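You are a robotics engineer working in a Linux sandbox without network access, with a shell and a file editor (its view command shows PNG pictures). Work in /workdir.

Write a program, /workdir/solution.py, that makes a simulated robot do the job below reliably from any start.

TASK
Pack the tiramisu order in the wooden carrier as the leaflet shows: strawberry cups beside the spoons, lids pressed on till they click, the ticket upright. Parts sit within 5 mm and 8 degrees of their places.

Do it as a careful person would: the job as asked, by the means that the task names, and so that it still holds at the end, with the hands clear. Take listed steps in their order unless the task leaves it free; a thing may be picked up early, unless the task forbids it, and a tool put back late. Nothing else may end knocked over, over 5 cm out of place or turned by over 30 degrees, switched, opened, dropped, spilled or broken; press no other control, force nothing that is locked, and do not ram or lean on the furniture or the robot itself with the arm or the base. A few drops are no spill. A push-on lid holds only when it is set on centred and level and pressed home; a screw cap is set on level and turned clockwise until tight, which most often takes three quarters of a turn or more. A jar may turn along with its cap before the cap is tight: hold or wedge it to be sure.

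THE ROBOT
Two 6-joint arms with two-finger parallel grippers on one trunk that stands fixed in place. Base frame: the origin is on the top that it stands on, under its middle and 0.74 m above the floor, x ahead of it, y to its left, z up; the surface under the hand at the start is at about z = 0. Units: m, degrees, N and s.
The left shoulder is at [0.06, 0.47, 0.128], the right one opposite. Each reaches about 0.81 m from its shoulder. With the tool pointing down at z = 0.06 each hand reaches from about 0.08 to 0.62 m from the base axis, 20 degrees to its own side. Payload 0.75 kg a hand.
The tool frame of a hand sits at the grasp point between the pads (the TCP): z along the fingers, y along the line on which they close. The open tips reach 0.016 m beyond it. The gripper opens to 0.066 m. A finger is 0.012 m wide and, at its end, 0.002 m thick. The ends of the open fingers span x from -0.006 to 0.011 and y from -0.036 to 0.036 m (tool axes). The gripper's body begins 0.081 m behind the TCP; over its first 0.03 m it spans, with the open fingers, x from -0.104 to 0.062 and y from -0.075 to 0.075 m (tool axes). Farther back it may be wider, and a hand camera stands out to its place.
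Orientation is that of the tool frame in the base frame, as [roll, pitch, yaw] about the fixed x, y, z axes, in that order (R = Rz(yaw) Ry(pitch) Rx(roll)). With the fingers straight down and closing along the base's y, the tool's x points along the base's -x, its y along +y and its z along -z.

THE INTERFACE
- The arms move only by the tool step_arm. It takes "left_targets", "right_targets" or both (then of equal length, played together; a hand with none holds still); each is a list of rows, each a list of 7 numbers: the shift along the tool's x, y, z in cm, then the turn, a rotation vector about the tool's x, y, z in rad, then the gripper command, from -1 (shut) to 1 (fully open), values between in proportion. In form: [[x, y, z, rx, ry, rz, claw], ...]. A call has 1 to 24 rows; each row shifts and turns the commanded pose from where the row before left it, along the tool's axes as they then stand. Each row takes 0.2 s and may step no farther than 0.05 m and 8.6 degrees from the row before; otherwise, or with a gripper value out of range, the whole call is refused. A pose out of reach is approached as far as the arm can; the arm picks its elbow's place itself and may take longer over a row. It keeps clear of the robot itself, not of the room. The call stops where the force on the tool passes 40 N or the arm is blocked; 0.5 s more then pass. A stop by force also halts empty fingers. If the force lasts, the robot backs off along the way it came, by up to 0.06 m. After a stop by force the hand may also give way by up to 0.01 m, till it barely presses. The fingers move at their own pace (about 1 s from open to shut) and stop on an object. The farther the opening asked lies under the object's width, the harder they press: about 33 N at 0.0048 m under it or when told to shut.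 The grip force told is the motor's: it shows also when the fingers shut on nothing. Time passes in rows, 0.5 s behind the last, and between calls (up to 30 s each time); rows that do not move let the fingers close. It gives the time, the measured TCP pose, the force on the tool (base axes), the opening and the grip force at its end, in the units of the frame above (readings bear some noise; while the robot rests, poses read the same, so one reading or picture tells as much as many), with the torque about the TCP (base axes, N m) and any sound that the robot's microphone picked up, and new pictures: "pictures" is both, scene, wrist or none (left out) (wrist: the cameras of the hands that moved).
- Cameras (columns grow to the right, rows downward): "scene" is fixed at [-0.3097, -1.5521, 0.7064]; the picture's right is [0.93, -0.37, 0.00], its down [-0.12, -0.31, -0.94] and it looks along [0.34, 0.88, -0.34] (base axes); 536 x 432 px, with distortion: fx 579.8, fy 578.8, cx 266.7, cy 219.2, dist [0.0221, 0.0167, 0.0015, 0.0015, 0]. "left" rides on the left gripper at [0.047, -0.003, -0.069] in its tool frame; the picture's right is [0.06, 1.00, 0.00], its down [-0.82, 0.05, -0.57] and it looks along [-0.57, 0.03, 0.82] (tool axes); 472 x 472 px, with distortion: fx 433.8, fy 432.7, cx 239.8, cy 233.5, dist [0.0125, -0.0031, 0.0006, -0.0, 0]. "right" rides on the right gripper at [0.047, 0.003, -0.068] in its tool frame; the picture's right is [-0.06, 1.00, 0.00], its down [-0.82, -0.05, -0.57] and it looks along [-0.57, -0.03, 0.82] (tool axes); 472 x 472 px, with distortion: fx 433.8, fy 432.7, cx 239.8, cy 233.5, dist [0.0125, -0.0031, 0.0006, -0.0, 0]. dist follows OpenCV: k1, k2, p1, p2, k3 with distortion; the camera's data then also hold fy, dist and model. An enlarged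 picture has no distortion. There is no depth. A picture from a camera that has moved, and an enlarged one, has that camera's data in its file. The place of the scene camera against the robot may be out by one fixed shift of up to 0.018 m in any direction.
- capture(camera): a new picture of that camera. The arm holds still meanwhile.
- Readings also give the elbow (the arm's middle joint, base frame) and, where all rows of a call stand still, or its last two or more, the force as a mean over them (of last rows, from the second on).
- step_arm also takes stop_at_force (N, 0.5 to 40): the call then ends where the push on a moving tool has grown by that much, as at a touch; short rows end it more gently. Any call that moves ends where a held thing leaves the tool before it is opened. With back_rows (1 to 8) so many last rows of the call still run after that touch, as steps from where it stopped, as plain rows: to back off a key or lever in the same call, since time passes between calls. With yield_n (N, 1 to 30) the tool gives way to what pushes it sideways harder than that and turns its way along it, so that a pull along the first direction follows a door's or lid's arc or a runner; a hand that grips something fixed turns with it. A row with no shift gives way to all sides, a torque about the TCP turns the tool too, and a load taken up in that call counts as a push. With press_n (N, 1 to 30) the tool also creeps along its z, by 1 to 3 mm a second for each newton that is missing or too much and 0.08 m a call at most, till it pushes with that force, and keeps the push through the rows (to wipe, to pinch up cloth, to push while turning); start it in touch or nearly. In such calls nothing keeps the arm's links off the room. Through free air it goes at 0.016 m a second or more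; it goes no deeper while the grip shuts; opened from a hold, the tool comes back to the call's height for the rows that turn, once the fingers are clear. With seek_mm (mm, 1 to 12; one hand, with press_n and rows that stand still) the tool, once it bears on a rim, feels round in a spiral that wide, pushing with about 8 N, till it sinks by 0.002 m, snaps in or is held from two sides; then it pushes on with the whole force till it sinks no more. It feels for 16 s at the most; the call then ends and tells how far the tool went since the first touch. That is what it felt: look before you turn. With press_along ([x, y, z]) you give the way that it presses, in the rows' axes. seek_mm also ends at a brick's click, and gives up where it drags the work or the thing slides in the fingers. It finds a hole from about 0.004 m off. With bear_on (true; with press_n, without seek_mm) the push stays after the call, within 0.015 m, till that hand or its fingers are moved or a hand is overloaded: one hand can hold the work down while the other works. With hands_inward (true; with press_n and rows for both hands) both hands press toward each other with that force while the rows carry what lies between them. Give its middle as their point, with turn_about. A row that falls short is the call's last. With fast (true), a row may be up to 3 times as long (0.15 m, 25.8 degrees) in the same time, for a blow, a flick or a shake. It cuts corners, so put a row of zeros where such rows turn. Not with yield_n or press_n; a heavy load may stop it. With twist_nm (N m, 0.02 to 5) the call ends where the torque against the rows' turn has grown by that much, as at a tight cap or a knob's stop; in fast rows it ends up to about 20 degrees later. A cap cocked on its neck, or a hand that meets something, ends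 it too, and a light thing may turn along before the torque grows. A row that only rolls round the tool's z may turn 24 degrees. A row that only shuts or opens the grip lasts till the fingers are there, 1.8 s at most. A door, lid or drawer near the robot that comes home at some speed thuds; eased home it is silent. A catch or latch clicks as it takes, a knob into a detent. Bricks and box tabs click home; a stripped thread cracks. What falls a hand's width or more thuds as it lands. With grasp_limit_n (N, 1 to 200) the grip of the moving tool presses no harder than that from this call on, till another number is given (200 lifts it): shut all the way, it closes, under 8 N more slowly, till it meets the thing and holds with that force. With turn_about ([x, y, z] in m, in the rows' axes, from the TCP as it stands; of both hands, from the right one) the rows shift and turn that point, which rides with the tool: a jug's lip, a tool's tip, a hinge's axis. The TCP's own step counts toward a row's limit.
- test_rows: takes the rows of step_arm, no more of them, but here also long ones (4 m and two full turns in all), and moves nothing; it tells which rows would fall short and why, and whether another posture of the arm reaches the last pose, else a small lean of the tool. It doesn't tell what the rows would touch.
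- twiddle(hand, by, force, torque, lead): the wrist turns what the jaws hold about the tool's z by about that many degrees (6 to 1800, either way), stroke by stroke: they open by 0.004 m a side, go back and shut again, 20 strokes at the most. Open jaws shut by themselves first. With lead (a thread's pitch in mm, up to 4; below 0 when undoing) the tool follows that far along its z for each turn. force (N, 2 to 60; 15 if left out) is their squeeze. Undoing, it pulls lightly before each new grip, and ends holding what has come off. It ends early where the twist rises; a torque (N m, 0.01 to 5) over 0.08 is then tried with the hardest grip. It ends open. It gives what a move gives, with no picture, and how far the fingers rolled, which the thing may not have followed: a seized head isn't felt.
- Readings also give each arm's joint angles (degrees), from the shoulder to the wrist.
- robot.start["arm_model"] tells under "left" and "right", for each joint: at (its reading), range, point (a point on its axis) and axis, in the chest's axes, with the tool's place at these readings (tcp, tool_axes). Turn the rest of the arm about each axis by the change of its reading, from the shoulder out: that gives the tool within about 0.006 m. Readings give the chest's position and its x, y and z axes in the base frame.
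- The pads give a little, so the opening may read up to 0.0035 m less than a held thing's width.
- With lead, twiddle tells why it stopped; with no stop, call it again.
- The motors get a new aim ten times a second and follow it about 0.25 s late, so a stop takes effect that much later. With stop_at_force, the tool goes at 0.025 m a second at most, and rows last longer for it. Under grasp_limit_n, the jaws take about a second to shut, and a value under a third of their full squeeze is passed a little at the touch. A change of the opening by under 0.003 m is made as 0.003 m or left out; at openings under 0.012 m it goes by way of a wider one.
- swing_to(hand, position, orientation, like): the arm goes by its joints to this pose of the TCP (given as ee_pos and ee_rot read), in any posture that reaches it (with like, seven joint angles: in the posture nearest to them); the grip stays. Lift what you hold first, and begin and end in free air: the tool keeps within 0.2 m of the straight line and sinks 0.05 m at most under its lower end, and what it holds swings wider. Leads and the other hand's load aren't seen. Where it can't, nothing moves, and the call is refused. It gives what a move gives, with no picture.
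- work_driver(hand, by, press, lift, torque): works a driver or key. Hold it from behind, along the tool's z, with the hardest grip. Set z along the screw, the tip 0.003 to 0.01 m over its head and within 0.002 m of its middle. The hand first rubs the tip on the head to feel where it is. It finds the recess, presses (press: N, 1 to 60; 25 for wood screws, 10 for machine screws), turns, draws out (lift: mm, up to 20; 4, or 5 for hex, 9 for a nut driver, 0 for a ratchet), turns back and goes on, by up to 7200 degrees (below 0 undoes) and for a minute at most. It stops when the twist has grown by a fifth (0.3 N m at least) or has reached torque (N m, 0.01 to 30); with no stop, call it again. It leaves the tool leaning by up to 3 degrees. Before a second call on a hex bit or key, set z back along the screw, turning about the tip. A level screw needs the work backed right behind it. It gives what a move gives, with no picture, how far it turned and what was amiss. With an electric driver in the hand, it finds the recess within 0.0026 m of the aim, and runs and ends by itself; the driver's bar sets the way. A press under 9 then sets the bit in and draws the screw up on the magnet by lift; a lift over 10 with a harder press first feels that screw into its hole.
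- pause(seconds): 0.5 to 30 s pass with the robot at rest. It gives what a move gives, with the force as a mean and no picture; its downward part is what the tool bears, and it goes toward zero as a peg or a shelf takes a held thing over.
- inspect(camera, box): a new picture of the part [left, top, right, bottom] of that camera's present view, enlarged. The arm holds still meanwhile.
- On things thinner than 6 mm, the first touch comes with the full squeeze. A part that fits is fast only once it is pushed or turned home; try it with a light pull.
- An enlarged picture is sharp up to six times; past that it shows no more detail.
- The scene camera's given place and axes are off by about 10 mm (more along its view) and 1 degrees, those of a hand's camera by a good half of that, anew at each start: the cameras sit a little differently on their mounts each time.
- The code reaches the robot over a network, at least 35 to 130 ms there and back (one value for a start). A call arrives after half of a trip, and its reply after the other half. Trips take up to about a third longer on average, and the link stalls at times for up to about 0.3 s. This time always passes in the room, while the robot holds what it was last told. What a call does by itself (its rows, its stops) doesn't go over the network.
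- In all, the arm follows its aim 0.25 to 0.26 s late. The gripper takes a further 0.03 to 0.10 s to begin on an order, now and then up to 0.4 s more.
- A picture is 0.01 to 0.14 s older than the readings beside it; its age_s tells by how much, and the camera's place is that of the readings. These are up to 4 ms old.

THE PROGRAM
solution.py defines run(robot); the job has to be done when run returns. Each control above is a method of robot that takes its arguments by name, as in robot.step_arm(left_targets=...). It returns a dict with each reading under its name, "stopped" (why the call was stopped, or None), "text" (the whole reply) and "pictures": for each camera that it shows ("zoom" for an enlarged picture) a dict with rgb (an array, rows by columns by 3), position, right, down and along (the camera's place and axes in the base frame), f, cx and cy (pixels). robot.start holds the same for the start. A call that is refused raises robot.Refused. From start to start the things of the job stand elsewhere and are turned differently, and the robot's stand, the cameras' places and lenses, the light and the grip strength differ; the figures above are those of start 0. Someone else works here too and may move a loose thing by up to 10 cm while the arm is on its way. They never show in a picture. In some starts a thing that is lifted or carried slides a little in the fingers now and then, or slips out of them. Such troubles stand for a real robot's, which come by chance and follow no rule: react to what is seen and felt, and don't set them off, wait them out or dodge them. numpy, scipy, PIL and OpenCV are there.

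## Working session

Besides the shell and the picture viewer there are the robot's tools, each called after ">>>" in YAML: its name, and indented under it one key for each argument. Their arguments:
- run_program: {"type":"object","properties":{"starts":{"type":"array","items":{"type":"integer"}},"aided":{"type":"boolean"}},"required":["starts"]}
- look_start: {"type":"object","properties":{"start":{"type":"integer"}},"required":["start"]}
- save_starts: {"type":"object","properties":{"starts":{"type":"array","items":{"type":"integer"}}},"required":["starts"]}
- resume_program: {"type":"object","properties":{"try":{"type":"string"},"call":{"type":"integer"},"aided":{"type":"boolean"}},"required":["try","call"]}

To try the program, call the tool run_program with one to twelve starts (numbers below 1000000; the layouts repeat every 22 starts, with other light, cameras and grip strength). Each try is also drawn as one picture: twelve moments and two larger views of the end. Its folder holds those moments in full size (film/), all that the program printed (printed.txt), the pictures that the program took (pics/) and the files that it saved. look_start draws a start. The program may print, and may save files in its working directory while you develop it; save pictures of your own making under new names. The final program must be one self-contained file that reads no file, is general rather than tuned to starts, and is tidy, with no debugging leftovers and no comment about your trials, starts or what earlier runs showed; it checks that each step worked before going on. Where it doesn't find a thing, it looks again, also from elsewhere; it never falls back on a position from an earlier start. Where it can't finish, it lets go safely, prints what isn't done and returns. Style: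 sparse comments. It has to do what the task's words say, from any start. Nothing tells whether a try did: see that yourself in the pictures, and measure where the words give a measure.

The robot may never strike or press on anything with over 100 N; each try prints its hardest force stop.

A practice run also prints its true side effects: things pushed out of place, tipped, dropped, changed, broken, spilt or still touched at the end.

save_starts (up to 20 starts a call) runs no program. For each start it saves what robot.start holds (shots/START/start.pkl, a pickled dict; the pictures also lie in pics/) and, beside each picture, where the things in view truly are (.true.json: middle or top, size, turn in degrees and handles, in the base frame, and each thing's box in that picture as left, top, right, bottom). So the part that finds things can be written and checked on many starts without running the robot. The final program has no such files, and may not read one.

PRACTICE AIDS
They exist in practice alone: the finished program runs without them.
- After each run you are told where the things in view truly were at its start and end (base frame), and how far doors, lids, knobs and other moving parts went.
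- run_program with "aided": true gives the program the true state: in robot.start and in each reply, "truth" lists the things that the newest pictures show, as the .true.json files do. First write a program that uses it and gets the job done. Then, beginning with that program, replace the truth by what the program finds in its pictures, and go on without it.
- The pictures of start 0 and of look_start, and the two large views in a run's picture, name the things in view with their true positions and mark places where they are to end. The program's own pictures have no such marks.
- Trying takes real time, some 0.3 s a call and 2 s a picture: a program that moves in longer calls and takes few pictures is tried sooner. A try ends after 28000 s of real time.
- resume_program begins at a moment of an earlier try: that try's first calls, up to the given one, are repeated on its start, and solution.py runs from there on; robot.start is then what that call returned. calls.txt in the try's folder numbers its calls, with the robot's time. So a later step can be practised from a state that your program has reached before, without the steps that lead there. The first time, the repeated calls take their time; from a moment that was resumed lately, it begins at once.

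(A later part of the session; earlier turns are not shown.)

```bash
cd /workdir; cat src/c_vision.py
```

```text
# ---------------------------------------------------------------- pictures

# hue (degrees) and least saturation in the plane of log(R/G), log(G/B)
TINTS = {"wood": (10, 30, 0.24), "card": (29, 50, 0.3), "yellow": (-8, 15, 0.65), "blue": (-150, -85, 0.4),
         "red": (70, 115, 0.7), "cocoa": (44, 62, 0.33), "wood or card": (10, 50, 0.24)}


def ramp(x, at, width):
    return np.clip((x - at) / width + 0.5, 0, 1)


class View:
    """One picture of a hand camera, with the arm's readings at that moment."""

    def __init__(self, picture, arm):
        self.picture, self.arm, self.q, self.width = picture, arm, arm.q.copy(), arm.width
        self.rgb = cv2.GaussianBlur(picture["rgb"].astype(np.float32), (0, 0), 0.7)
        self.size = np.array(self.rgb.shape[1::-1])
        self.f = np.array([picture["f"], picture.get("fy", picture["f"])])
        self.c = np.array([picture["cx"], picture["cy"]])
        self.dist = np.array(picture.get("dist", np.zeros(5)), float)
        self.develop()

    def develop(self):
        self.maps = {}
        self.cover(self.arm.mount)
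        logs = np.log(cv2.GaussianBlur(self.rgb, (0, 0), 0.8) + 3)
        chroma = logs[..., :2] - logs[..., 1:]
        self.level = logs.mean(2)
        self.grey = self.arm.grey
        if self.grey is None:
            self.grey = np.zeros(2)
            for radius in (0.25, 0.12, 0.06):
                dull = self.free & (np.abs(chroma - self.grey).max(2) < radius) & (self.level > 3.6)
                if dull.mean() > 0.05:
                    self.grey = np.median(chroma[dull], axis=0)
        a, b = np.moveaxis(chroma - self.grey, 2, 0)
        self.hue, self.saturation, self.warmth = np.arctan2(a, b) / DEG, np.hypot(a, b), a + b
        self.table = min(np.percentile(self.level[self.free], 35), self.arm.table + 0.15)

    @property
    def camera(self):
        return self.arm.tool(self.q) @ self.arm.mount

    def moved(self, q):
        """The same field of view, from another posture."""
        view = copy.copy(self)
        view.q = q
        return view

    def cover(self, mount):
        """Marks the pixels that no finger hides."""
        hidden = np.zeros(self.rgb.shape[:2], np.uint8)
        for side in (-1, 1):
            corners = self.project(carry(inv(mount), finger(self.width, side)), lens=False)
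            for part in np.split(corners.round().astype(np.int32), [7]):
                cv2.fillConvexPoly(hidden, cv2.convexHull(part), 1)
        self.free = cv2.dilate(hidden, np.ones((9, 9), np.uint8)) == 0
        self.free[:2] = self.free[-2:] = self.free[:, :3] = self.free[:, -2:] = False

    def project(self, points, lens=True):
        xy = points[:, :2] / np.maximum(points[:, 2:], 0.005)
        if lens:
            k1, k2, p1, p2 = self.dist[:4]
            x, y = np.clip(xy, -1, 1).T
            r2 = x * x + y * y
            bend = k1 * r2 + k2 * r2 * r2
            xy = xy + np.c_[x * bend + 2 * p1 * x * y + p2 * (r2 + 2 * x * x),
                            y * bend + 2 * p2 * x * y + p1 * (r2 + 2 * y * y)]
        return xy * self.f + self.c

    def shows(self, uv):
        inside = ((uv >= 0) & (uv <= self.size - 1)).all(1)
        u, v = np.clip(uv, 0, self.size - 1).round().astype(int).T
        return inside & self.free[v, u]

    def map(self, tint):
        """How much each pixel looks like that material, 0 to 1."""
        if tint not in self.maps:
            if tint == "white":
                bright = self.level + 2.5 * np.clip(self.warmth, 0, 0.2)  # what lies in shade looks warmer
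                m = ramp(bright, self.table + 0.36, 0.4) * ramp(-self.saturation, -0.23, 0.1)
            elif tint == "dark":
                low, high = np.percentile(self.level, (10, 50))
                m = ramp(-self.level, -(low + high) / 2, high - low)
            else:
                low, high, least = TINTS[tint]
                m = (ramp(self.hue, low, 4) * ramp(-self.hue, -high, 4)
                     * ramp(self.saturation, least, least * 0.8))
            self.maps[tint] = m.astype(np.float32)
        return self.maps[tint]


def sample(image, uv):
    uv = uv.astype(np.float32)
    return cv2.remap(image, uv[..., 0], uv[..., 1], cv2.INTER_LINEAR, borderMode=cv2.BORDER_REPLICATE)


def profiles(image, uv, normal, steps):
    along = np.c_[-normal[:, 1], normal[:, 0]]
    line = uv[:, None] + steps[None, :, None] * normal[:, None]
    return sum(sample(image, line + k * along[:, None]) for k in (-1.5, 0, 1.5)) / 3


def peak(score, steps):
    rows = np.arange(len(score))
    best = score.argmax(1)
    at = np.clip(best, 1, score.shape[1] - 2)
    left, top, right = score[rows, at - 1], score[rows, at], score[rows, at + 1]
    nudge = np.clip(0.5 * (left - right) / np.minimum(left - 2 * top + right, -1e-6), -1, 1)
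    return steps[at] + nudge * (steps[1] - steps[0]), np.where(best == at, top, 0)


def find_edges(view, tint, uv, normal, kind, reach):
    """Offset of the edge along each normal, and how far to trust it."""
    offset, weight = np.zeros(len(uv)), np.zeros(len(uv))
    if reach > FINE:
        steps = np.arange(-reach - 4, reach + 4.5)
        near = 1 - 0.3 * (steps[4:-4] / reach) ** 2
        for which, image, gain in ((RIM, view.map(tint), 1.0), (SLOT, view.level, 1.5)):
            rows = kind == which
            if rows.any():
                line = profiles(image, uv[rows], normal[rows], steps)
                fall = sum(line[:, 4 - k:-4 - k] - line[:, 4 + k:len(steps) - 4 + k] for k in (1, 2, 3, 4))
                offset[rows], strength = peak(fall * gain / 4 * near, steps[4:-4])
                weight[rows] = ramp(strength, 0.4, 0.4)
    else:
        steps = np.arange(-reach - 1.5, reach + 1.6, 0.5)
        line = profiles(view.rgb, uv, normal, steps)
        change = line[:, :-4] - line[:, 4:]
        grey = change.mean(2)
        score = np.sqrt(grey ** 2 + 2 * ((change - grey[..., None]) ** 2).mean(2))
        score = np.where((kind == SLOT)[:, None], grey, score)
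        offset, strength = peak(score, steps[2:-2])
        weight = ramp(strength, 8, 10) * np.where(kind == CREASE, 0.3, 1)
    return offset, weight * view.shows(uv + normal * offset[:, None])


class Fit:
    """A shape's pose in the camera's frame, from its edges and a guess with covariance."""

    def __init__(self, view, shape, guess, cov, behind=()):
        self.view, self.shape, self.behind = view, shape, behind
        self.guess, self.prior, self.M = guess, np.linalg.inv(cov), guess
        self.info, self.support, self.edged, self.count = np.zeros((6, 6)), 0.0, 0.0, 0

    def foresee(self):
        """The covariance that the edges in view would leave."""
        points, uv, normal, kind = self.outline()
        self.solve(points, uv, normal, np.where(kind == CREASE, 0.3, 1), 0.7, rounds=1)
        return self.cov

    def settle(self, reach):
        """Moves the shape onto edges that lie within so many pixels."""
        view, shape = self.view, self.shape
        if reach > 12:
            self.slide(reach)
        for step in (24, 18, 12, 12, 8, 5, 5, FINE, 2, 2):
            if step <= max(reach, FINE):
                points, uv, normal, kind = self.outline()
                if len(points) < 8:
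                    return self
                offset, weight = find_edges(view, shape.tint, uv, normal, kind, step)
                self.solve(points, uv + normal * offset[:, None], normal, weight, max(0.7, step / 3))
        sure = kind != CREASE
        miss = np.abs(((view.project(carry(self.M, points)) - uv) * normal).sum(1) - offset)
        good = (weight > 0.25) & (miss < 1.3) & sure
        inner = sample(view.map(shape.tint), np.array([uv - 3 * normal, uv - 8 * normal])).max(0)
        self.count = int((good & ((inner > 0.3) | (kind != RIM))).sum())
        self.support, self.edged = np.array([self.count, good.sum()]) / max(sure.sum(), 8)
        return self

    def outline(self):
        eye = inv(self.M)[:3, 3]
        points, along, out, kind = self.shape.edges(eye)
        here = carry(self.M, points)
        uv = self.view.project(here)
        tangent = unit(self.view.project(carry(self.M, points + along * 1e-4)) - uv)
        normal = np.c_[-tangent[:, 1], tangent[:, 0]]
        outward = self.view.project(carry(self.M, points + out * 1e-4)) - uv
        normal *= np.where((normal * outward).sum(1) < 0, -1, 1)[:, None]
        keep = (here[:, 2] > 0.02) & self.view.shows(uv)
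        for solids, M, alike in self.behind:  # no edge shows against a thing that looks alike
            back = inv(M)
            keep &= ~hides(solids, back[:3, 3], carry(back, here), alike * 4 * MM, alike)
        return points[keep], uv[keep], normal[keep], kind[keep]

    def slide(self, reach):
        """Shifts the whole outline to where the colours suit it best."""
        points, uv, normal, kind = self.outline()
        rim = kind == RIM
        if rim.sum() < 8:
            return
        points, uv, normal = points[rim], uv[rim], normal[rim]
        image = np.where(self.view.free, self.view.map(self.shape.tint), np.nan)
        grid = np.arange(-reach, reach + 1, 3.0)
        shifts = np.stack(np.meshgrid(grid, grid), -1).reshape(-1, 1, 2)
        score = sum(np.nan_to_num(sample(image, uv + shifts - k * normal)
                                  - sample(image, uv + shifts + k * normal)).mean(1) for k in (3, 8))
        best = shifts[np.argmax(score - 0.15 * (shifts[:, 0] ** 2).sum(1) / reach ** 2), 0]
        self.solve(points, uv + best, normal, np.full(len(uv), 0.3), 30)

    def solve(self, points, target, normal, weight, scale, rounds=4):
        for _ in range(rounds):
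            here = carry(self.M, points)
            miss = ((self.view.project(here) - target) * normal).sum(1)
            slope = normal * self.view.f / here[:, 2:]
            slope = np.c_[slope, -(slope * here[:, :2]).sum(1) / here[:, 2]] @ self.M[:3, :3]
            J = np.c_[slope, np.cross(points, slope)]
            # neighbouring samples share their errors
            w = weight / (1 + (miss / scale) ** 2) ** 2 / (4 * min(scale, 2) ** 2)
            self.info = J.T @ (J * w[:, None])
            pull = J.T @ (w * miss) + self.prior @ untwist(inv(self.guess) @ self.M)
            self.M = self.M @ twist(-np.linalg.solve(self.info + self.prior, pull))

    @property
    def cov(self):
        return np.linalg.inv(self.info + self.prior)

    @property
    def good(self):
        return self.support > 0.4 and self.support + self.edged > 1.2 and self.count >= 20

    @property
    def T(self):
        """Where the shape is as the camera's arm reckons."""
        return self.view.camera @ self.M
```

```bash
cd /workdir; cat src/f_survey.py
```

```text
# ---------------------------------------------------------------- finding things

STILL = spread(2, 2, 0.1, 0.1, 0.1, 1.5)
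ROUGH = spread(12, 12, 0.1, 0.1, 0.1, 6)
TABLE = ((0.0, 0.66), (-0.62, 0.68))


def expect(room, view, thing, T, cov, doubt=None, partner_at=None):
    """A fit, not yet settled, of a thing near the pose T."""
    arm, back = view.arm, inv(view.camera)
    if doubt is None:  # an arm reckons best near the carrier, on which it is calibrated
        doubt = arm.doubt * (1 if room.carrier.T is None else 1 + (apart(T, room.carrier.T) / 0.3) ** 2)
    cov = cov + seen_from(arm.mount @ back @ T, doubt)
    screens = [(solids, back @ P, thing.kind is SPOON and solids is SPOON.solids)
               for solids, _, P in room.obstacles(arm, thing, partner_at=partner_at)]
    if arm.load not in (None, thing):
        screens.append((arm.load.kind.solids, inv(arm.mount) @ arm.grip, False))
    return Fit(view, thing.kind.shape, back @ T, cov, screens)


def sight(room, view, thing, T, cov, doubt=None):
    """Fits a thing near the pose T."""
    fit = expect(room, view, thing, T, cov, doubt)
    sigma, size = np.sqrt(np.diag(fit.cov)), np.abs(np.array(thing.kind.solids)).max() / 2
    reach = 2.5 * np.hypot(sigma[:3].max(), size * sigma[3:].max()) * view.f[0] / np.linalg.norm(fit.M[:3, 3])
    return fit.settle(int(np.clip(reach, 5, 70)))


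def upright(fit, kind):
    """The pose on the table of a thing that a fit has found."""
    middle = carry(fit.T, UP * kind.height)
    return flat(*middle[:2], 0 if kind.round else yaw_of(fit.T))


def coverage(view, kind, T):
    """The share of a part's corners that lie in a view."""
    corners = np.reshape([list(itertools.product(*solid.T)) for solid in kind.solids], (-1, 3))
    here = carry(inv(view.camera) @ T, corners)
    return (view.shows(view.project(here)) & (here[:, 2] > 0.02)).mean()


def best_views(views, kind, T, count):
    """The views that show the most of a part, from the nearest."""
    def merit(view):
        return coverage(view, kind, T) ** 2 / np.linalg.norm((view.camera - T)[:3, 3])
    return [view for view in sorted(views, key=merit, reverse=True)[:count] if coverage(view, kind, T) > 0.3]


def plan_view(views, tint, z, xs, ys):
    """The level z seen from above: how much each spot looks like that material, -0.5 to 0.5."""
    points = np.stack([*np.meshgrid(xs, ys), np.full((len(ys), len(xs)), z)], -1).reshape(-1, 3)
    total, weight = np.zeros(len(points)), np.full(len(points), 1e-6)
    for view in views:
        camera = view.camera
        here = carry(inv(camera), points)
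        uv = view.project(here)
        w = view.shows(uv) * (here[:, 2] > 0.02) * ((camera[2, 3] - z) / np.linalg.norm(here, axis=1)) ** 4
        total += w * (sample(view.map(tint), uv.reshape(len(ys), len(xs), 2)).ravel() - 0.5)
        weight += w
    return (total / weight).reshape(len(ys), len(xs)).astype(np.float32)


def candidates(views, kind, area, count, pitch=4 * MM):
    """Likely poses of a part in an area, the best first, by its footprint."""
    reach = int(np.abs(np.array(kind.solids)[:, :, :2]).max() * 1.45 / pitch) + 5
    xs, ys = (np.arange(low - reach * pitch, high + reach * pitch, pitch) for low, high in area)
    image = plan_view(views, "wood or card" if kind is CARRIER else kind.shape.tint, kind.height, xs, ys)
    steps = np.arange(-reach, reach + 1) * pitch
    grid = np.stack(np.meshgrid(steps, steps, [0.0]), -1)[:, :, 0]
    outline = [solid * [1, 1, 0] + [[0, 0, -1], [0, 0, 1]] for solid in kind.solids]
    yaws = np.arange(-40, 41, 4) if kind is LEAFLET else np.arange(0, 1 if kind.round else 180, 4)
    scores = []
    for yaw in yaws * DEG:
        away = np.min([distance(solid, grid @ about(2, yaw), kind.round) for solid in outline], axis=0)
        inside, outside = away < -2 * MM, (away > 3 * MM) & (away < 15 * MM)
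        template = (inside / inside.sum() - outside / outside.sum()).astype(np.float32)
        scores.append(cv2.matchTemplate(image, template, cv2.TM_CCORR))
    score, which, found = np.max(scores, axis=0), np.argmax(scores, axis=0), []
    while len(found) < count and score.max() > 0.25:
        row, column = np.unravel_index(score.argmax(), score.shape)
        found.append(flat(xs[column + reach], ys[row + reach], yaws[which[row, column]] * DEG))
        cv2.circle(score, (int(column), int(row)), max(10, reach // 2), 0, -1)
    return found


def confirm(room, thing, views, guesses, cov):
    """Takes the guess that the views bear out best as the thing's pose."""
    kind = thing.kind
    views = best_views(views, kind, guesses[0], 3)
    trials = [[sight(room, view, thing, T, cov) for view in views] for T in guesses]
    fits = max(trials, key=lambda fits: sum(fit.count * fit.support for fit in fits))
    for fit in fits:
        if fit.good and np.linalg.eigvalsh(fit.cov[:2, :2])[-1] < (3 * MM) ** 2:
            T = upright(fit, kind)
            twins = [t for t in room.standing(thing) if t.kind.round and kind.round]
            if all(apart(T, t.T) > 0.04 for t in twins):
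                room.put(thing, T)
                return True
    return False


def orient_rack(room, views, before):
    """Settles which way round the rack stands: as it did before, or else by the ticket."""
    rack = room.rack
    ways = [rack.T, rack.T @ flat(0, 0, np.pi)]
    if before is not None:
        return room.put(rack, max(ways, key=lambda T: T[:3, 0] @ before[:3, 0]))
    slot = flat(0, RACK_TICKET * MM, 0, TICKET.height)
    xs = np.arange(-0.02, 0.021, 0.004)
    rack.T = max(ways, key=lambda T: plan_view(views, "yellow", slot[2, 3], *((T @ slot)[:2, 3:] + xs)).sum())
    for thing, y in zip(room.all_of(TICKET) + room.all_of(SPOON), (RACK_TICKET,) + RACK_SLOTS):
        room.put(thing, rack.T @ flat(0, y * MM, -np.pi / 2, RACK_FLOOR), rack)


def locate(room, thing, views, anywhere=False):
    """Finds a thing that stands on the table: where it was, or near there, or anywhere."""
    kind, before = thing.kind, thing.T
    if before is not None and confirm(room, thing, views, [before], STILL):
        return True
    area = TABLE if anywhere or before is None else before[:2, 3:] + [-0.13, 0.13]
    for T in candidates(views, kind, area, 10 if kind.round else 4):
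        if confirm(room, thing, views, [T @ flat(0, 0, k * np.pi / 2) for k in range(kind.turns)], ROUGH):
            if kind is RACK:
                orient_rack(room, views, before)
            return True
    return False


def calibrate(arms, fits):
    """Fits both arms' errors to sightings of one part that lies still on the table."""
    count = len(ERROR_SIZES)
    start = np.r_[fits[0].T[:2, 3], yaw_of(fits[0].T)]
    weights = []
    for fit in fits:
        cov = fit.cov + seen_from(fit.view.arm.mount @ fit.M, spread(0.4, 0.4, 0.4, 0.12, 0.12, 0.12))
        weights.append(np.linalg.inv(np.linalg.cholesky(cov)))

    def place(x):
        return flat(*(start + x[2 * count:] * [50 * MM, 50 * MM, 10 * DEG]))

    def misses(x):
        for arm, errors in zip(arms, x[:2 * count].reshape(2, count)):
            arm.errors = errors * ERROR_SIZES
        back = inv(place(x))
        return np.array([weight @ untwist(back @ fit.view.camera @ fit.M) for fit, weight in zip(fits, weights)])

    x = np.concatenate([arm.errors / ERROR_SIZES for arm in arms] + [np.zeros(3)])
    for tolerance in (1e6, 100, 25, 15):
        miss = misses(x)
        trust = 1 / np.sqrt(1 + (miss ** 2).sum(1, keepdims=True) / tolerance)
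        J = np.array([((misses(x + step) - miss) * trust).ravel() * 1e3 for step in np.eye(len(x)) * 1e-3]).T
        x = x - np.linalg.solve(J.T @ J + np.eye(len(x)), J.T @ (miss * trust).ravel() + x)
    misses(x)
    return place(x)


def find_mount(arm, views):
    """Finds the camera's place on the hand from the open fingers, which stay put in its pictures."""
    view = View({**views[0].picture, "rgb": np.mean([view.picture["rgb"] for view in views], axis=0)}, arm)
    view.free[2:-2, 3:-2] = True
    told = arm.mount
    cov = seen_from(inv(told), spread(6, 6, 6, 0.35, 0.35, 0.35))
    fits = [Fit(view, Fingers(view.width), inv(told @ pose(UP * depth * MM)), cov).settle(70)
            for depth in (0, -6, 6, -12, 12)]
    best = max(fits, key=lambda fit: fit.support)
    if best.support < 0.5:
        return
    arm.mount = inv(best.M)
    arm.grey = np.median([view.grey for view in views], axis=0)
    arm.table = np.median([view.table for view in views])
    for view in views:
        view.develop()


def scan(room, arm, outlooks=OUTLOOKS):
    room.park(arm.partner)
    views = []
    for place in outlooks:
        room.travel(arm, outlook(arm, *place))
        views.append(room.look(arm))
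    return views


def spot_carrier(room, view, doubt):
    """Fits the carrier in a view whose arm may be far off in its reckoning."""
    carrier = room.carrier
    fits = [sight(room, view, carrier, carrier.T, STILL, doubt)]
    if fits[0].support < 0.9:
        for T in candidates([view], CARRIER, carrier.T[:2, 3:] + [-0.13, 0.13], 1):
            quarters = np.round((yaw_of(carrier.T) - yaw_of(T)) / (np.pi / 2))
            fits.append(sight(room, view, carrier, T @ flat(0, 0, quarters * np.pi / 2), STILL, doubt))
        fits += [sight(room, view, carrier, fit.T, STILL, doubt) for fit in fits if fit.support > 0.3]
    return max(fits, key=lambda fit: fit.count * fit.support)


def calibrate_on_carrier(room, views, needed):
    """Calibrates the arms, on the clearest sightings first; False unless so many of each camera's then agree."""
    carrier = room.carrier
    for doubt, least in (UNTRIED, 0.8), (TRIED, 0.7), (CALIBRATED, 0.7):
        fits = [spot_carrier(room, view, doubt) for view in views if coverage(view, CARRIER, carrier.T) > 0.1]
        fits = [fit for fit in fits if fit.support > least and fit.count > 80]
        if {fit.view.arm for fit in fits} != set(room.arms):
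            return False
        carrier.T = calibrate(room.arms, fits)
    agreed = [fit.view.arm for fit in fits if np.linalg.norm((fit.T - carrier.T)[:3, 3]) < 5 * MM]
    return all(agreed.count(arm) >= needed for arm in room.arms)


def understand(room, views, doubt):
    """Finds all that the views show, given how far the arms' reckoning may be off."""
    for arm in room.arms:
        arm.doubt = doubt
    for T in candidates(views, LEAFLET, TABLE, 1):
        room.leaflet.T = T @ pose((-5 * MM, 0, 0), about(1, 27 * DEG))  # it leans back
    for thing in room.all_of(RACK, ICE, HOLDER, STRAWBERRY, COFFEE, LID):
        locate(room, thing, views)
    return room.leaflet.T is not None and room.rack.T is not None


def circle_carrier(room, arm, views):
    """Pictures of the carrier from postures unlike those of the views so far."""
    poses = room.vantages(arm, room.carrier.middle, (0.26, 0.32))
    seen, more = [view.q for view in views if view.arm is arm], []
    for _ in range(min(5, len(poses))):
        seen.append(arm.angles(poses[np.linalg.norm(arm.angles(poses)[:, None] - seen, axis=2).min(1).argmax()]))
        try:
            room.travel(arm, arm.tool(seen[-1]))
        except Blocked:
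            continue
        more.append(room.look(arm))
    room.park(arm)
    return more


def survey(room):
    """Finds the things on the table and calibrates both arms on the carrier."""
    views = []
    for outlooks in OUTLOOKS, OTHER_OUTLOOKS:
        for arm in room.arms:
            views += scan(room, arm, outlooks)
            if arm.grey is None:
                find_mount(arm, [view for view in views if view.arm is arm])
        calibrated = (all(arm.grey is not None for arm in room.arms) and locate(room, room.carrier, views)
                      and calibrate_on_carrier(room, views, 1))
        if calibrated and understand(room, views, TRIED):
            break
    if not calibrated:
        raise Trouble("the cameras don't find their fingers and the carrier")
    for _ in range(3):
        for arm in room.arms[::-1]:
            views += circle_carrier(room, arm, views)
        if calibrate_on_carrier(room, views, 4):
            understand(room, views, CALIBRATED)
            return
        locate(room, room.carrier, views[-5:])
    raise Trouble("the cameras don't agree on the carrier")
```

```bash
cd /workdir; cat tmp/logger.py; echo ------; cat tmp/dry.py; echo ------; cat tmp/pl.py; echo -----; cat tmp/tk.py; echo ----; cat tmp/rep.sh; cat tmp/o.sh; cat tmp/ed.py
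```

```text
import pickle as _pk, sys as _sys, traceback as _tb, time as _time
def wrap(a): return (a+np.pi)%(2*np.pi)-np.pi
_U=np.repeat([1000,1/DEG],3)
class _S: states={}; log=[]; fits=[]; t=0; truth={}; n=0
class _Log:
    def __init__(s, robot):
        s._r=robot; s.start=robot.start; s.Refused=robot.Refused; _S.log=[('start',{},s._slim(robot.start))]
    def _slim(s,r):
        r=dict(r); r['pictures']={k:{**p,'rgb':cv2.imencode('.png',np.ascontiguousarray(p['rgb']))[1]} for k,p in r.get('pictures',{}).items()}; return r
    def __getattr__(s,name):
        def call(**k):
            r=getattr(s._r,name)(**k); _S.log.append((name,k,s._slim(r))); _S.t=r.get('t',_S.t)
            odd={a:b for a,b in r.items() if b is not None and not isinstance(b,np.ndarray) and a not in ('t','text','pictures','truth','stopped','stops so far') and not a.startswith('stopped') and not a.startswith(('left_','right_','chest','left joints','right joints'))}
            if r.get('stopped') or (odd and name!='capture'): _p('!!',name,r.get('stopped'),odd)
            return r
        return call
def _p(*a): print('%4d %5.0f'%(len(_S.log)-1,_S.t),*a)
_vi=View.__init__
def _view(s,picture,arm): s.i=len(_S.log)-1; _vi(s,picture,arm)
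View.__init__=_view
_set=Fit.settle
def _se(s,reach): s.reach=reach; return _set(s,reach)
Fit.settle=_se
_sight=sight
def sight(room,view,thing,T,cov,doubt=None):
    f=_sight(room,view,thing,T,cov,doubt); a=view.arm
    _S.fits.append(dict(i=view.i,hand=a.hand,q=view.q,width=view.width,mount=a.mount,errors=a.errors,grey=a.grey,table=a.table,kind=thing.kind.name,guess=f.guess,prior=f.prior,reach=f.reach,behind=f.behind,M=f.M,support=f.support,count=f.count,good=f.good))
    if _S.n:
        tr=_S.log[view.i][2].get('truth'); e=''
        if tr:
            tr=tr['things'] if isinstance(tr,dict) else tr; c=carry(f.T,np.mean([np.min(thing.kind.solids,(0,1)),np.max(thing.kind.solids,(0,1))],0)*([0,0,1] if thing.kind is not CARRIER else 1))
            t=min([t for t in tr if thing.kind.name.split()[-1 if thing.kind.name[0]=='p' else 0] in t['name']],key=lambda t:np.linalg.norm(t['centre']-c),default=None)
            if t: e='tru %s y%.0f t%s'%((c-t['centre'])*1e3,wrap(yaw_of(f.T)-t['yaw']*DEG)/DEG,t['tilt'])
        _p('   fit#%d'%(len(_S.fits)-1),a.hand[0],thing.kind.name[:6],'OK' if f.good else 'BAD','%.2f/%.2f'%(f.support,f.edged),f.count,untwist(inv(T)@f.T)*_U,e)
    return f
_desc=Arm.descend; _corr=Arm.correct
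def _de(s,goal,point,gate,within):
    tr=[]; ps=[s.push(point)]
    def co(s,e,p): r=_corr(s,e,p); tr.append(s.error(goal,point)*_U); ps.append(s.push(point)); return r
    Arm.correct=co; tr.append(s.error(goal,point)*_U)
    try: r=_desc(s,goal,point,gate,within)
    finally: Arm.correct=_corr
    _p('   descend gate %.0f:'%(gate*1e3),' '.join('%.1f/%.1f'%(-e[2],np.hypot(*e[:2]))+('!%.0f'%(p-np.median(ps)) if abs(p-np.median(ps))>2.5 else '') for e,p in zip(tr,ps)),tr[-1][3:]); return r
Arm.descend=_de
_fing=Arm.fingers
def _fi(s,w,**k):
    r=_fing(s,w,**k)
    if w==0: _p('   shut %.1f F %s'%(s.width*1e3,r[s.hand+'_finger_force']))
    return r
Arm.fingers=_fi
_prs=Arm.press
def _pr(s,point):
    n=len(_S.log); T=s.tool(); _prs(s,point); _p('   press',*[np.array(r[2][s.hand+'_wrist_force']).round().astype(int) for r in _S.log[n:]],s.error(T,point)*_U)
Arm.press=_pr
def _wrap(name):
    f=globals()[name]
    def g(*a,**k):
        if name not in ('track','lower','place'): _p(name,*[x.hand if isinstance(x,Arm) else x.kind.name if isinstance(x,Thing) else x.name if isinstance(x,Kind) else '' for x in a],*(['tilt %.0f w%.0f'%(-np.arcsin(a[4][2,0])/DEG,a[3].width*1e3)] if name=='pick' else []))
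        if name=='pack': _S.states[len(_S.log)-1]=_state(a[0])
        try: r=f(*a,**k)
        except Trouble as e: _p(name,'TROUBLE',e); raise
        if name=='survey': _S.n=1; _S.room=a[0]; _p('carrier',a[0].carrier.T[:2,3],yaw_of(a[0].carrier.T)/DEG,[t.kind.name for t in a[0].things if t.T is None])
        if name=='check' and not a[1].seen_home: _p('UNSEEN')
        if isinstance(r,(bool,np.bool_)): _p(' ',name,'->',r)
        return r
    globals()[name]=g
for _n in ('survey','pack','pick','place','lower','check','search','put_back','recover','press_on','track'):
    if _n in globals(): _wrap(_n)
def _state(R):
    ix=lambda t: None if t is None else R.things.index(t)
    return _pk.dumps(dict(arms=[{k:v for k,v in vars(a).items() if k not in ('robot','partner','load','hold')} for a in R.arms],things=[{**{k:v for k,v in vars(t).items() if k not in ('kind','base')},'base':ix(t.base)} for t in R.things]))
_run=run
def run(robot):
    np.set_printoptions(suppress=True,precision=1,linewidth=200,floatmode='fixed')
    r=_Log(robot); out=_sys.stdout; _sys.stdout=open('out.txt','w',buffering=1); t0=_time.time()
    import builtins
    def pr(*a): builtins.print(*a); builtins.print(*a,file=out)
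    globals()['print']=lambda *a,**k: builtins.print(*a,**k) if k or _sys._getframe(1).f_code.co_name=='_p' else pr(*a)
    try: _run(r)
    except BaseException:
        print(_tb.format_exc(),flush=True); print(_tb.format_exc()[-300:],file=out)
    finally:
        _p('end, real %.0f s'%(_time.time()-t0)); _sys.stdout=out; _pk.dump(_S.log,open('log.pkl','wb')); _pk.dump(_S.fits,open('fits.pkl','wb')); _pk.dump(_S.states,open('states.pkl','wb'))
------
# dry.py [-v] layouts... : kinematic dry run; layouts >= 22 are jittered copies
exec(open('/workdir/tmp/dev.py').read())
import traceback
VERB='-v' in sys.argv
class W: pass
def gap2(a,b):
    pts=np.vstack([np.linspace(p,q,12) for s in a.kind.solids for p,q in itertools.combinations([np.r_[c,0.002] for c in itertools.product(*s.T[:2])],2)]) if not a.kind.round else circle(.028,.002,16)[0]
    return min(distance(s*[1,1,0]+[[0,0,-1],[0,0,1]],carry(inv(flat(*b.T[:2,3],yaw_of(b.T)))@a.T,pts),b.kind.round).min() for s in b.kind.solids)
def make(S):
    R=layout(S%22); rng=W.rng=np.random.default_rng(S); base=layout(1); off=R.rack.T[:3,3]-base.rack.T[:3,3]
    loose=[R.carrier]+R.things[3:13]; done=[R.rack,R.leaflet]+[t for t in loose if t.T is not None and S<22]
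    for t,b in zip(loose,[base.carrier]+base.things[3:13]):
        if t in done: continue
        T0=t.T if t.T is not None else shifted(b.T,off)
        for i in range(2000):
            yaw=yaw_of(T0)+rng.normal()*8*DEG if t is R.carrier and rng.random()<.6 else rng.uniform(-np.pi,np.pi)
            t.T=flat(*(T0[:2,3]+rng.uniform(-1,1,2)*(.02 if t is R.carrier else .035)*(1+i/30)),yaw)
            if all(min(gap2(t,o),gap2(o,t))>.012 for o in done) and all(np.linalg.norm(t.T[:2,3]-a.shoulder[:2])>(.142 if t.kind.round else .17) for a in R.arms) and np.hypot(*t.T[:2,3])>.11: break
        done.append(t)
    for thing,y in zip(R.all_of(TICKET)+R.all_of(SPOON),(RACK_TICKET,)+RACK_SLOTS): R.put(thing,R.rack.T@flat(0,y*MM,-np.pi/2,RACK_FLOOR),R.rack)
    W.T={t:t.T@(twist(np.r_[0,0,0,rng.choice([-1,1],2)*2*DEG*[1,t.kind is SPOON][::-1][0],0]) if t.kind in FLAT else np.eye(4)) for t in R.things}
    for t in R.things[2:]+[R.carrier]:
        if not t.base: R.put(t,t.T@flat(*rng.normal(size=2)*.7*MM,0.003*rng.normal()))
    for a in R.arms: a.true=rng.normal(size=6)*.045*DEG; a.doubt=spread(1.2,1.2,1.2,.3,.3,.3); a.held=None; a.grey=np.zeros(2)
    W.R=R; W.notes=[]; W.errs=[]; W.picks=[]; W.rows=0; W.gap=1
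    return R
def note(*a):
    s=' '.join(map(str,a)); W.notes.append(s)
    if VERB: print('  *',s)
def true_tool(a,q=None): return a.tool((a.q if q is None else q)+a.true)
def move(a,q):
    a.q=q
    if a.held: W.T[a.held]=true_tool(a)@a.tgrip
def follow(a,path,pace=0.04,**k):
    path=np.array(path); R=W.R; W.rows+=len(a.paced(np.vstack([a.q,path]),pace))
    if a.strain(path).max()>1.1: note('strain %.2f'%a.strain(path).max(),a.hand,W.step,sys._getframe(2).f_code.co_name)
    g=clearance(a,a.tool(path),hand_balls(a.width),R.obstacles(a,*[W.thing]),-1).min()
    if g<-0.001: note('gap %.0f'%(g*1e3),a.hand,W.step,sys._getframe(2).f_code.co_name)
    move(a,path[-1]+W.rng.normal(size=6)*.1*DEG); return {},True
Arm.follow=follow
TOL={ICE:(2,1.5),HOLDER:(1.6,1.6),STRAWBERRY:(3.5,3.5),COFFEE:(3.5,3.5),LID:(2,2),SPOON:(1.15,3),TICKET:(1.5,.95)}
def seat_of(t,T):
    S=[W.T[W.R.carrier]@s for s in seats(t.kind)]; return min(S,key=lambda s:apart(s,T))
def descend(a,goal,point,gate,gauge):
    up=raised(goal,gate); follow(a,a.angles(blend(a.tool(),up,[.5,1])),.005); move(a,a.angles(up))
    if a.held:
        t=a.held; T=W.T[t]; s=seat_of(t,T)
        if apart(s,T)<.02:
            e=(inv(s)@T)[:2,3]/MM; r=np.abs(e/TOL[t.kind]).max(); W.errs.append((t.kind.name[:3],r))
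            if VERB: print('   entry',e)
            if r>1: return gate
    follow(a,a.angles(blend(up,goal,[.5,1])),.005); move(a,a.angles(goal)); return 0.
Arm.descend=descend
def fingers(a,w,**k):
    a.claw=2*min(w/OPEN,1)-1; a.width=w
    if w==0 and W.hold and not a.held:
        t=W.thing; a.held=t; a.width=W.hold.width; G=inv(true_tool(a))@W.T[t]; P=pose(W.hold.pad)
        G=P@twist(W.rng.normal(size=6)*[.7*MM,0,.7*MM,0,1*DEG,0])@inv(P)@G
        a.tgrip=shifted(G,[0,-carry(G,UP*W.hold.height)[1],0]); move(a,a.q)
    elif w>0 and a.held:
        t=a.held; a.held=None; s=seat_of(t,W.T[t]); T=W.T[t]
        W.T[t]=s@flat(0,0,0 if t.kind.round else round(yaw_of(inv(s)@T)/np.pi)*np.pi) if apart(s,T)<.006 else flat(*T[:2,3],yaw_of(T),RACK_FLOOR*(t.kind in FLAT))
Arm.fingers=fingers
def press(a,p): a.clicked=True
Arm.press=press
def look(R,a):
    v=R.blank(a); v.true={t:inv(true_tool(a)@a.mount)@T for t,T in W.T.items()}; return v
Room.look=look
def settle(f,reach):
    M=min([M for t,M in f.view.true.items() if t.kind.shape is f.shape],key=lambda M:np.linalg.norm((M-f.M)[:3,3]))
    k=[t.kind for t in W.T if t.kind.shape is f.shape][0]
    yaws=np.arange(0,360,1 if k.round else 360 if k is CARRIER else 180)*DEG; Ms=M@pose(np.zeros((len(yaws),3)),about(2,yaws)); M=Ms[np.argmin(np.abs(Ms-f.M).sum((1,2)))]
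    bias=W.rng.normal(size=3)*.25
    for i in range(3):
        p,uv,n,kind=f.outline()
        if len(p)<8: return f
        f.solve(p,f.view.project(carry(M,p))+n*bias[2]+bias[:2],n,np.where(kind==CREASE,.3,1),3 if i==0 else .7)
    f.count=int((kind!=CREASE).sum()); f.support=f.edged=f.count/max(f.count,8); return f
Fit.settle=settle
def locate(R,t,views,anywhere=False):
    if t.base is None:
        T=W.T[t]; R.put(t,flat(*T[:2,3]+W.rng.normal(size=2)*.7*MM,yaw_of(T)))
    return True
def survey(R): pass
_pick=pick
def pick(R,a,t,h,g):
    W.thing,W.hold=t,h; W.picks.append('%s%+d%s'%(a.hand[0],round(-np.arcsin(g[2,0])/DEG),'e'*HOLDS[t.kind].index(h)))
    if VERB: print(W.step,W.picks[-1])
    try: _pick(R,a,t,h,g)
    finally: W.hold=None
_pack=pack
def pack(R,k,s):
    W.step=k.name[:3]+str(sum(t.base is R.carrier for t in R.all_of(k))); W.thing=None; _pack(R,k,s)
_rec=recover
def recover(R,seat,tr): note('TROUBLE',W.step,tr); _rec(R,seat,tr)
_watch=watch
def watch(R,a,*x,**k):
    r=_watch(R,a,*x,**k)
    if not r and sys._getframe(1).f_code.co_name=='onlook': note('no onlook',W.step)
    return r
_sight=sight
def sight(R,v,t,T,cov,doubt=None):
    f=_sight(R,v,t,T,cov,doubt)
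    if VERB and '-f' in sys.argv:
        M=v.true[t]; e=inv(M)@f.M; c=v.camera
        print('      ',sys._getframe(1).f_code.co_name,v.arm.hand[0],t.kind.name[:6],f.count,e[:3,3]*1e3,np.sqrt(np.diag(f.cov))[:3]*1e3,'eye',(inv(M)[:3,3]*1e3).round())
    return f
_Room=Room
def one(S):
    global Room
    t0=time.time(); Room=_Room; R=make(S); Room=lambda robot:R; out=[]
    G['print']=lambda *a: (note(*a) if str(a[0]).startswith(('Stopped','Not conf','The ')) else __builtins__.print(*a))
    try: run(None)
    except Exception: note(traceback.format_exc())
    del G['print']
    return '%d (%.0fs, %d rows, C %.0f,%.0f,%.0f) %s | %s %s'%(S,time.time()-t0,W.rows,*R.carrier.T[:2,3]*1e3,yaw_of(R.carrier.T)/DEG,' '.join(W.picks),' '.join('%s%.1f'%e for e in W.errs if e[1]>.75),''.join('\n    '+n for n in W.notes))
if __name__=='__main__':
    L=[s for a in sys.argv[1:] if a[0]!='-' for s in (range(int(a.split('-')[0]),int(a.split('-')[1])+1) if '-' in a else [int(a)])]
    if len(L)==1: print(one(L[0]))
    else:
        import multiprocessing as mp
        with mp.Pool(2) as p:
            for r in p.imap(one,L): print(r,flush=True)
------
# planning only, over jittered layouts, with one thing shifted by up to 10 cm
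exec(open('/workdir/tmp/dry.py').read().split("def note(")[0])
def one(S):
    R=make(S); rng=W.rng; out=[]
    if '-m' in sys.argv:
      for t in [R.things[i] for i in rng.choice(range(3,13),3,replace=False)]:
        T0=t.T
        for i in range(200):
            a=rng.uniform(0,6.28); t.T=shifted(T0,np.r_[np.cos(a),np.sin(a),0]*rng.uniform(.04,.1))
            if all(min(gap2(t,o),gap2(o,t))>.012 for o in R.things[:13] if o is not t) and all(np.linalg.norm(t.T[:2,3]-a.shoulder[:2])>(.142 if t.kind.round else .17) for a in R.arms) and np.hypot(*t.T[:2,3])>.11: break
        else: t.T=T0
    for kind in dict.fromkeys(ORDER):
        for i,seat in enumerate(seats(kind)):
            things=[t for t in R.all_of(kind) if t.base is not R.carrier]
            ps=[plan(R,t,t.T,R.carrier.T@seat) for t in things]; k=int(np.argmin([p[0] for p in ps])); t=things[k]
            if not ps[k][1]:
                st=stops(R,t,seat); out.append('%s%d:%s(%.0f,%.0f)'%(kind.name[:3],i,'via' if len(st)>1 else 'NONE',*t.T[:2,3]*1e3))
            elif ps[k][0]>2.2: out.append('%s%d:%.1f'%(kind.name[:3],i,ps[k][0]))
            R.put(t,R.carrier.T@seat,R.carrier)
    return '%d C %.0f,%.0f,%.0f %s'%(S,*R.carrier.T[:2,3]*1e3,yaw_of(R.carrier.T)/DEG,' '.join(out)) if out else None
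import multiprocessing as mp
a,b=map(int,sys.argv[1].split('-'))
with mp.Pool(2) as p:
    for r in p.imap(one,range(a,b)):
        if r: print(r,flush=True)
-----
exec(open('/workdir/tmp/dry.py').read().split("def note(")[0])
for S in range(22):
    R=layout(S); print(S,'%.0f,%.0f,%.0f'%(*R.carrier.T[:2,3]*1e3,yaw_of(R.carrier.T)/DEG),'rack %.0f,%.0f'%tuple(R.rack.T[:2,3]*1e3),end='; ')
print()
for S in (72,105,106,120,123,127):
    R=make(S)
    for kind in dict.fromkeys(ORDER[:-1]):
        for t,seat in zip(R.all_of(kind),seats(kind)): R.put(t,R.carrier.T@seat,R.carrier)
    t=R.all_of(TICKET)[0]; target=R.carrier.T@seats(TICKET)[0]
    TILTS=np.arange(-80,81,8)*DEG
    c,a,h,g=plan(R,t,t.T,target)
    print(S,target[:2,3]*1e3,c,a and (a.hand,h.back,-np.arcsin(g[2,0])/DEG))
    for arm in R.arms:
        for name,T in (('src',t.T),('tgt',target)):
            h=HOLDS[TICKET][1]; print('   ',arm.hand,name,' '.join('%d:%.1f'%(round(tl/DEG),e) for tl in TILTS for e in [effort(R,arm,T@h.grasps(tl),t,h.opening).min()] if e<9))
----
#!/bin/bash
for d in /workdir/runs/$1; do echo "== $(basename $d): $(tail -1 $d/out.txt)"; grep "TROUBLE\|!!\|UNSEEN\|False\|Error\|Stopped\|Not conf\|^The " $d/out.txt | grep -v "'heard': 'snap'}$" | sed 's/  */ /g' | cut -c1-${W:-170}; done
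#!/bin/bash
# o.sh run from-call to-call
awk -v a=${2:-0} -v b=${3:-99999} '($1 !~ /^[0-9]+$/ && on) || ($1 ~ /^[0-9]+$/ && (on = ($1>=a && $1<=b)))' $(ls -d /workdir/runs/$1 | tail -1)/out.txt | sed 's/  */ /g; s/\[ /[/g; s/-0\.0\b/0/g; s/ 0\.0\b/ 0/g' | cut -c1-${W:-260} | grep -v "^ *[0-9]* [0-9]* \(plan\|lower\|release\|place\) [a-z ]*$"
def sub(f,a,b,n=1):
    f='/workdir/'+f; s=open(f).read(); assert a in s,(f,a); open(f,'w').write(s.replace(a,b) if n==0 else s.replace(a,b,n))
def cut(f,a,b,new):
    f='/workdir/'+f; s=open(f).read(); i=s.index(a); j=s.index(b,i) if b else len(s); open(f,'w').write(s[:i]+new+s[j:])
```

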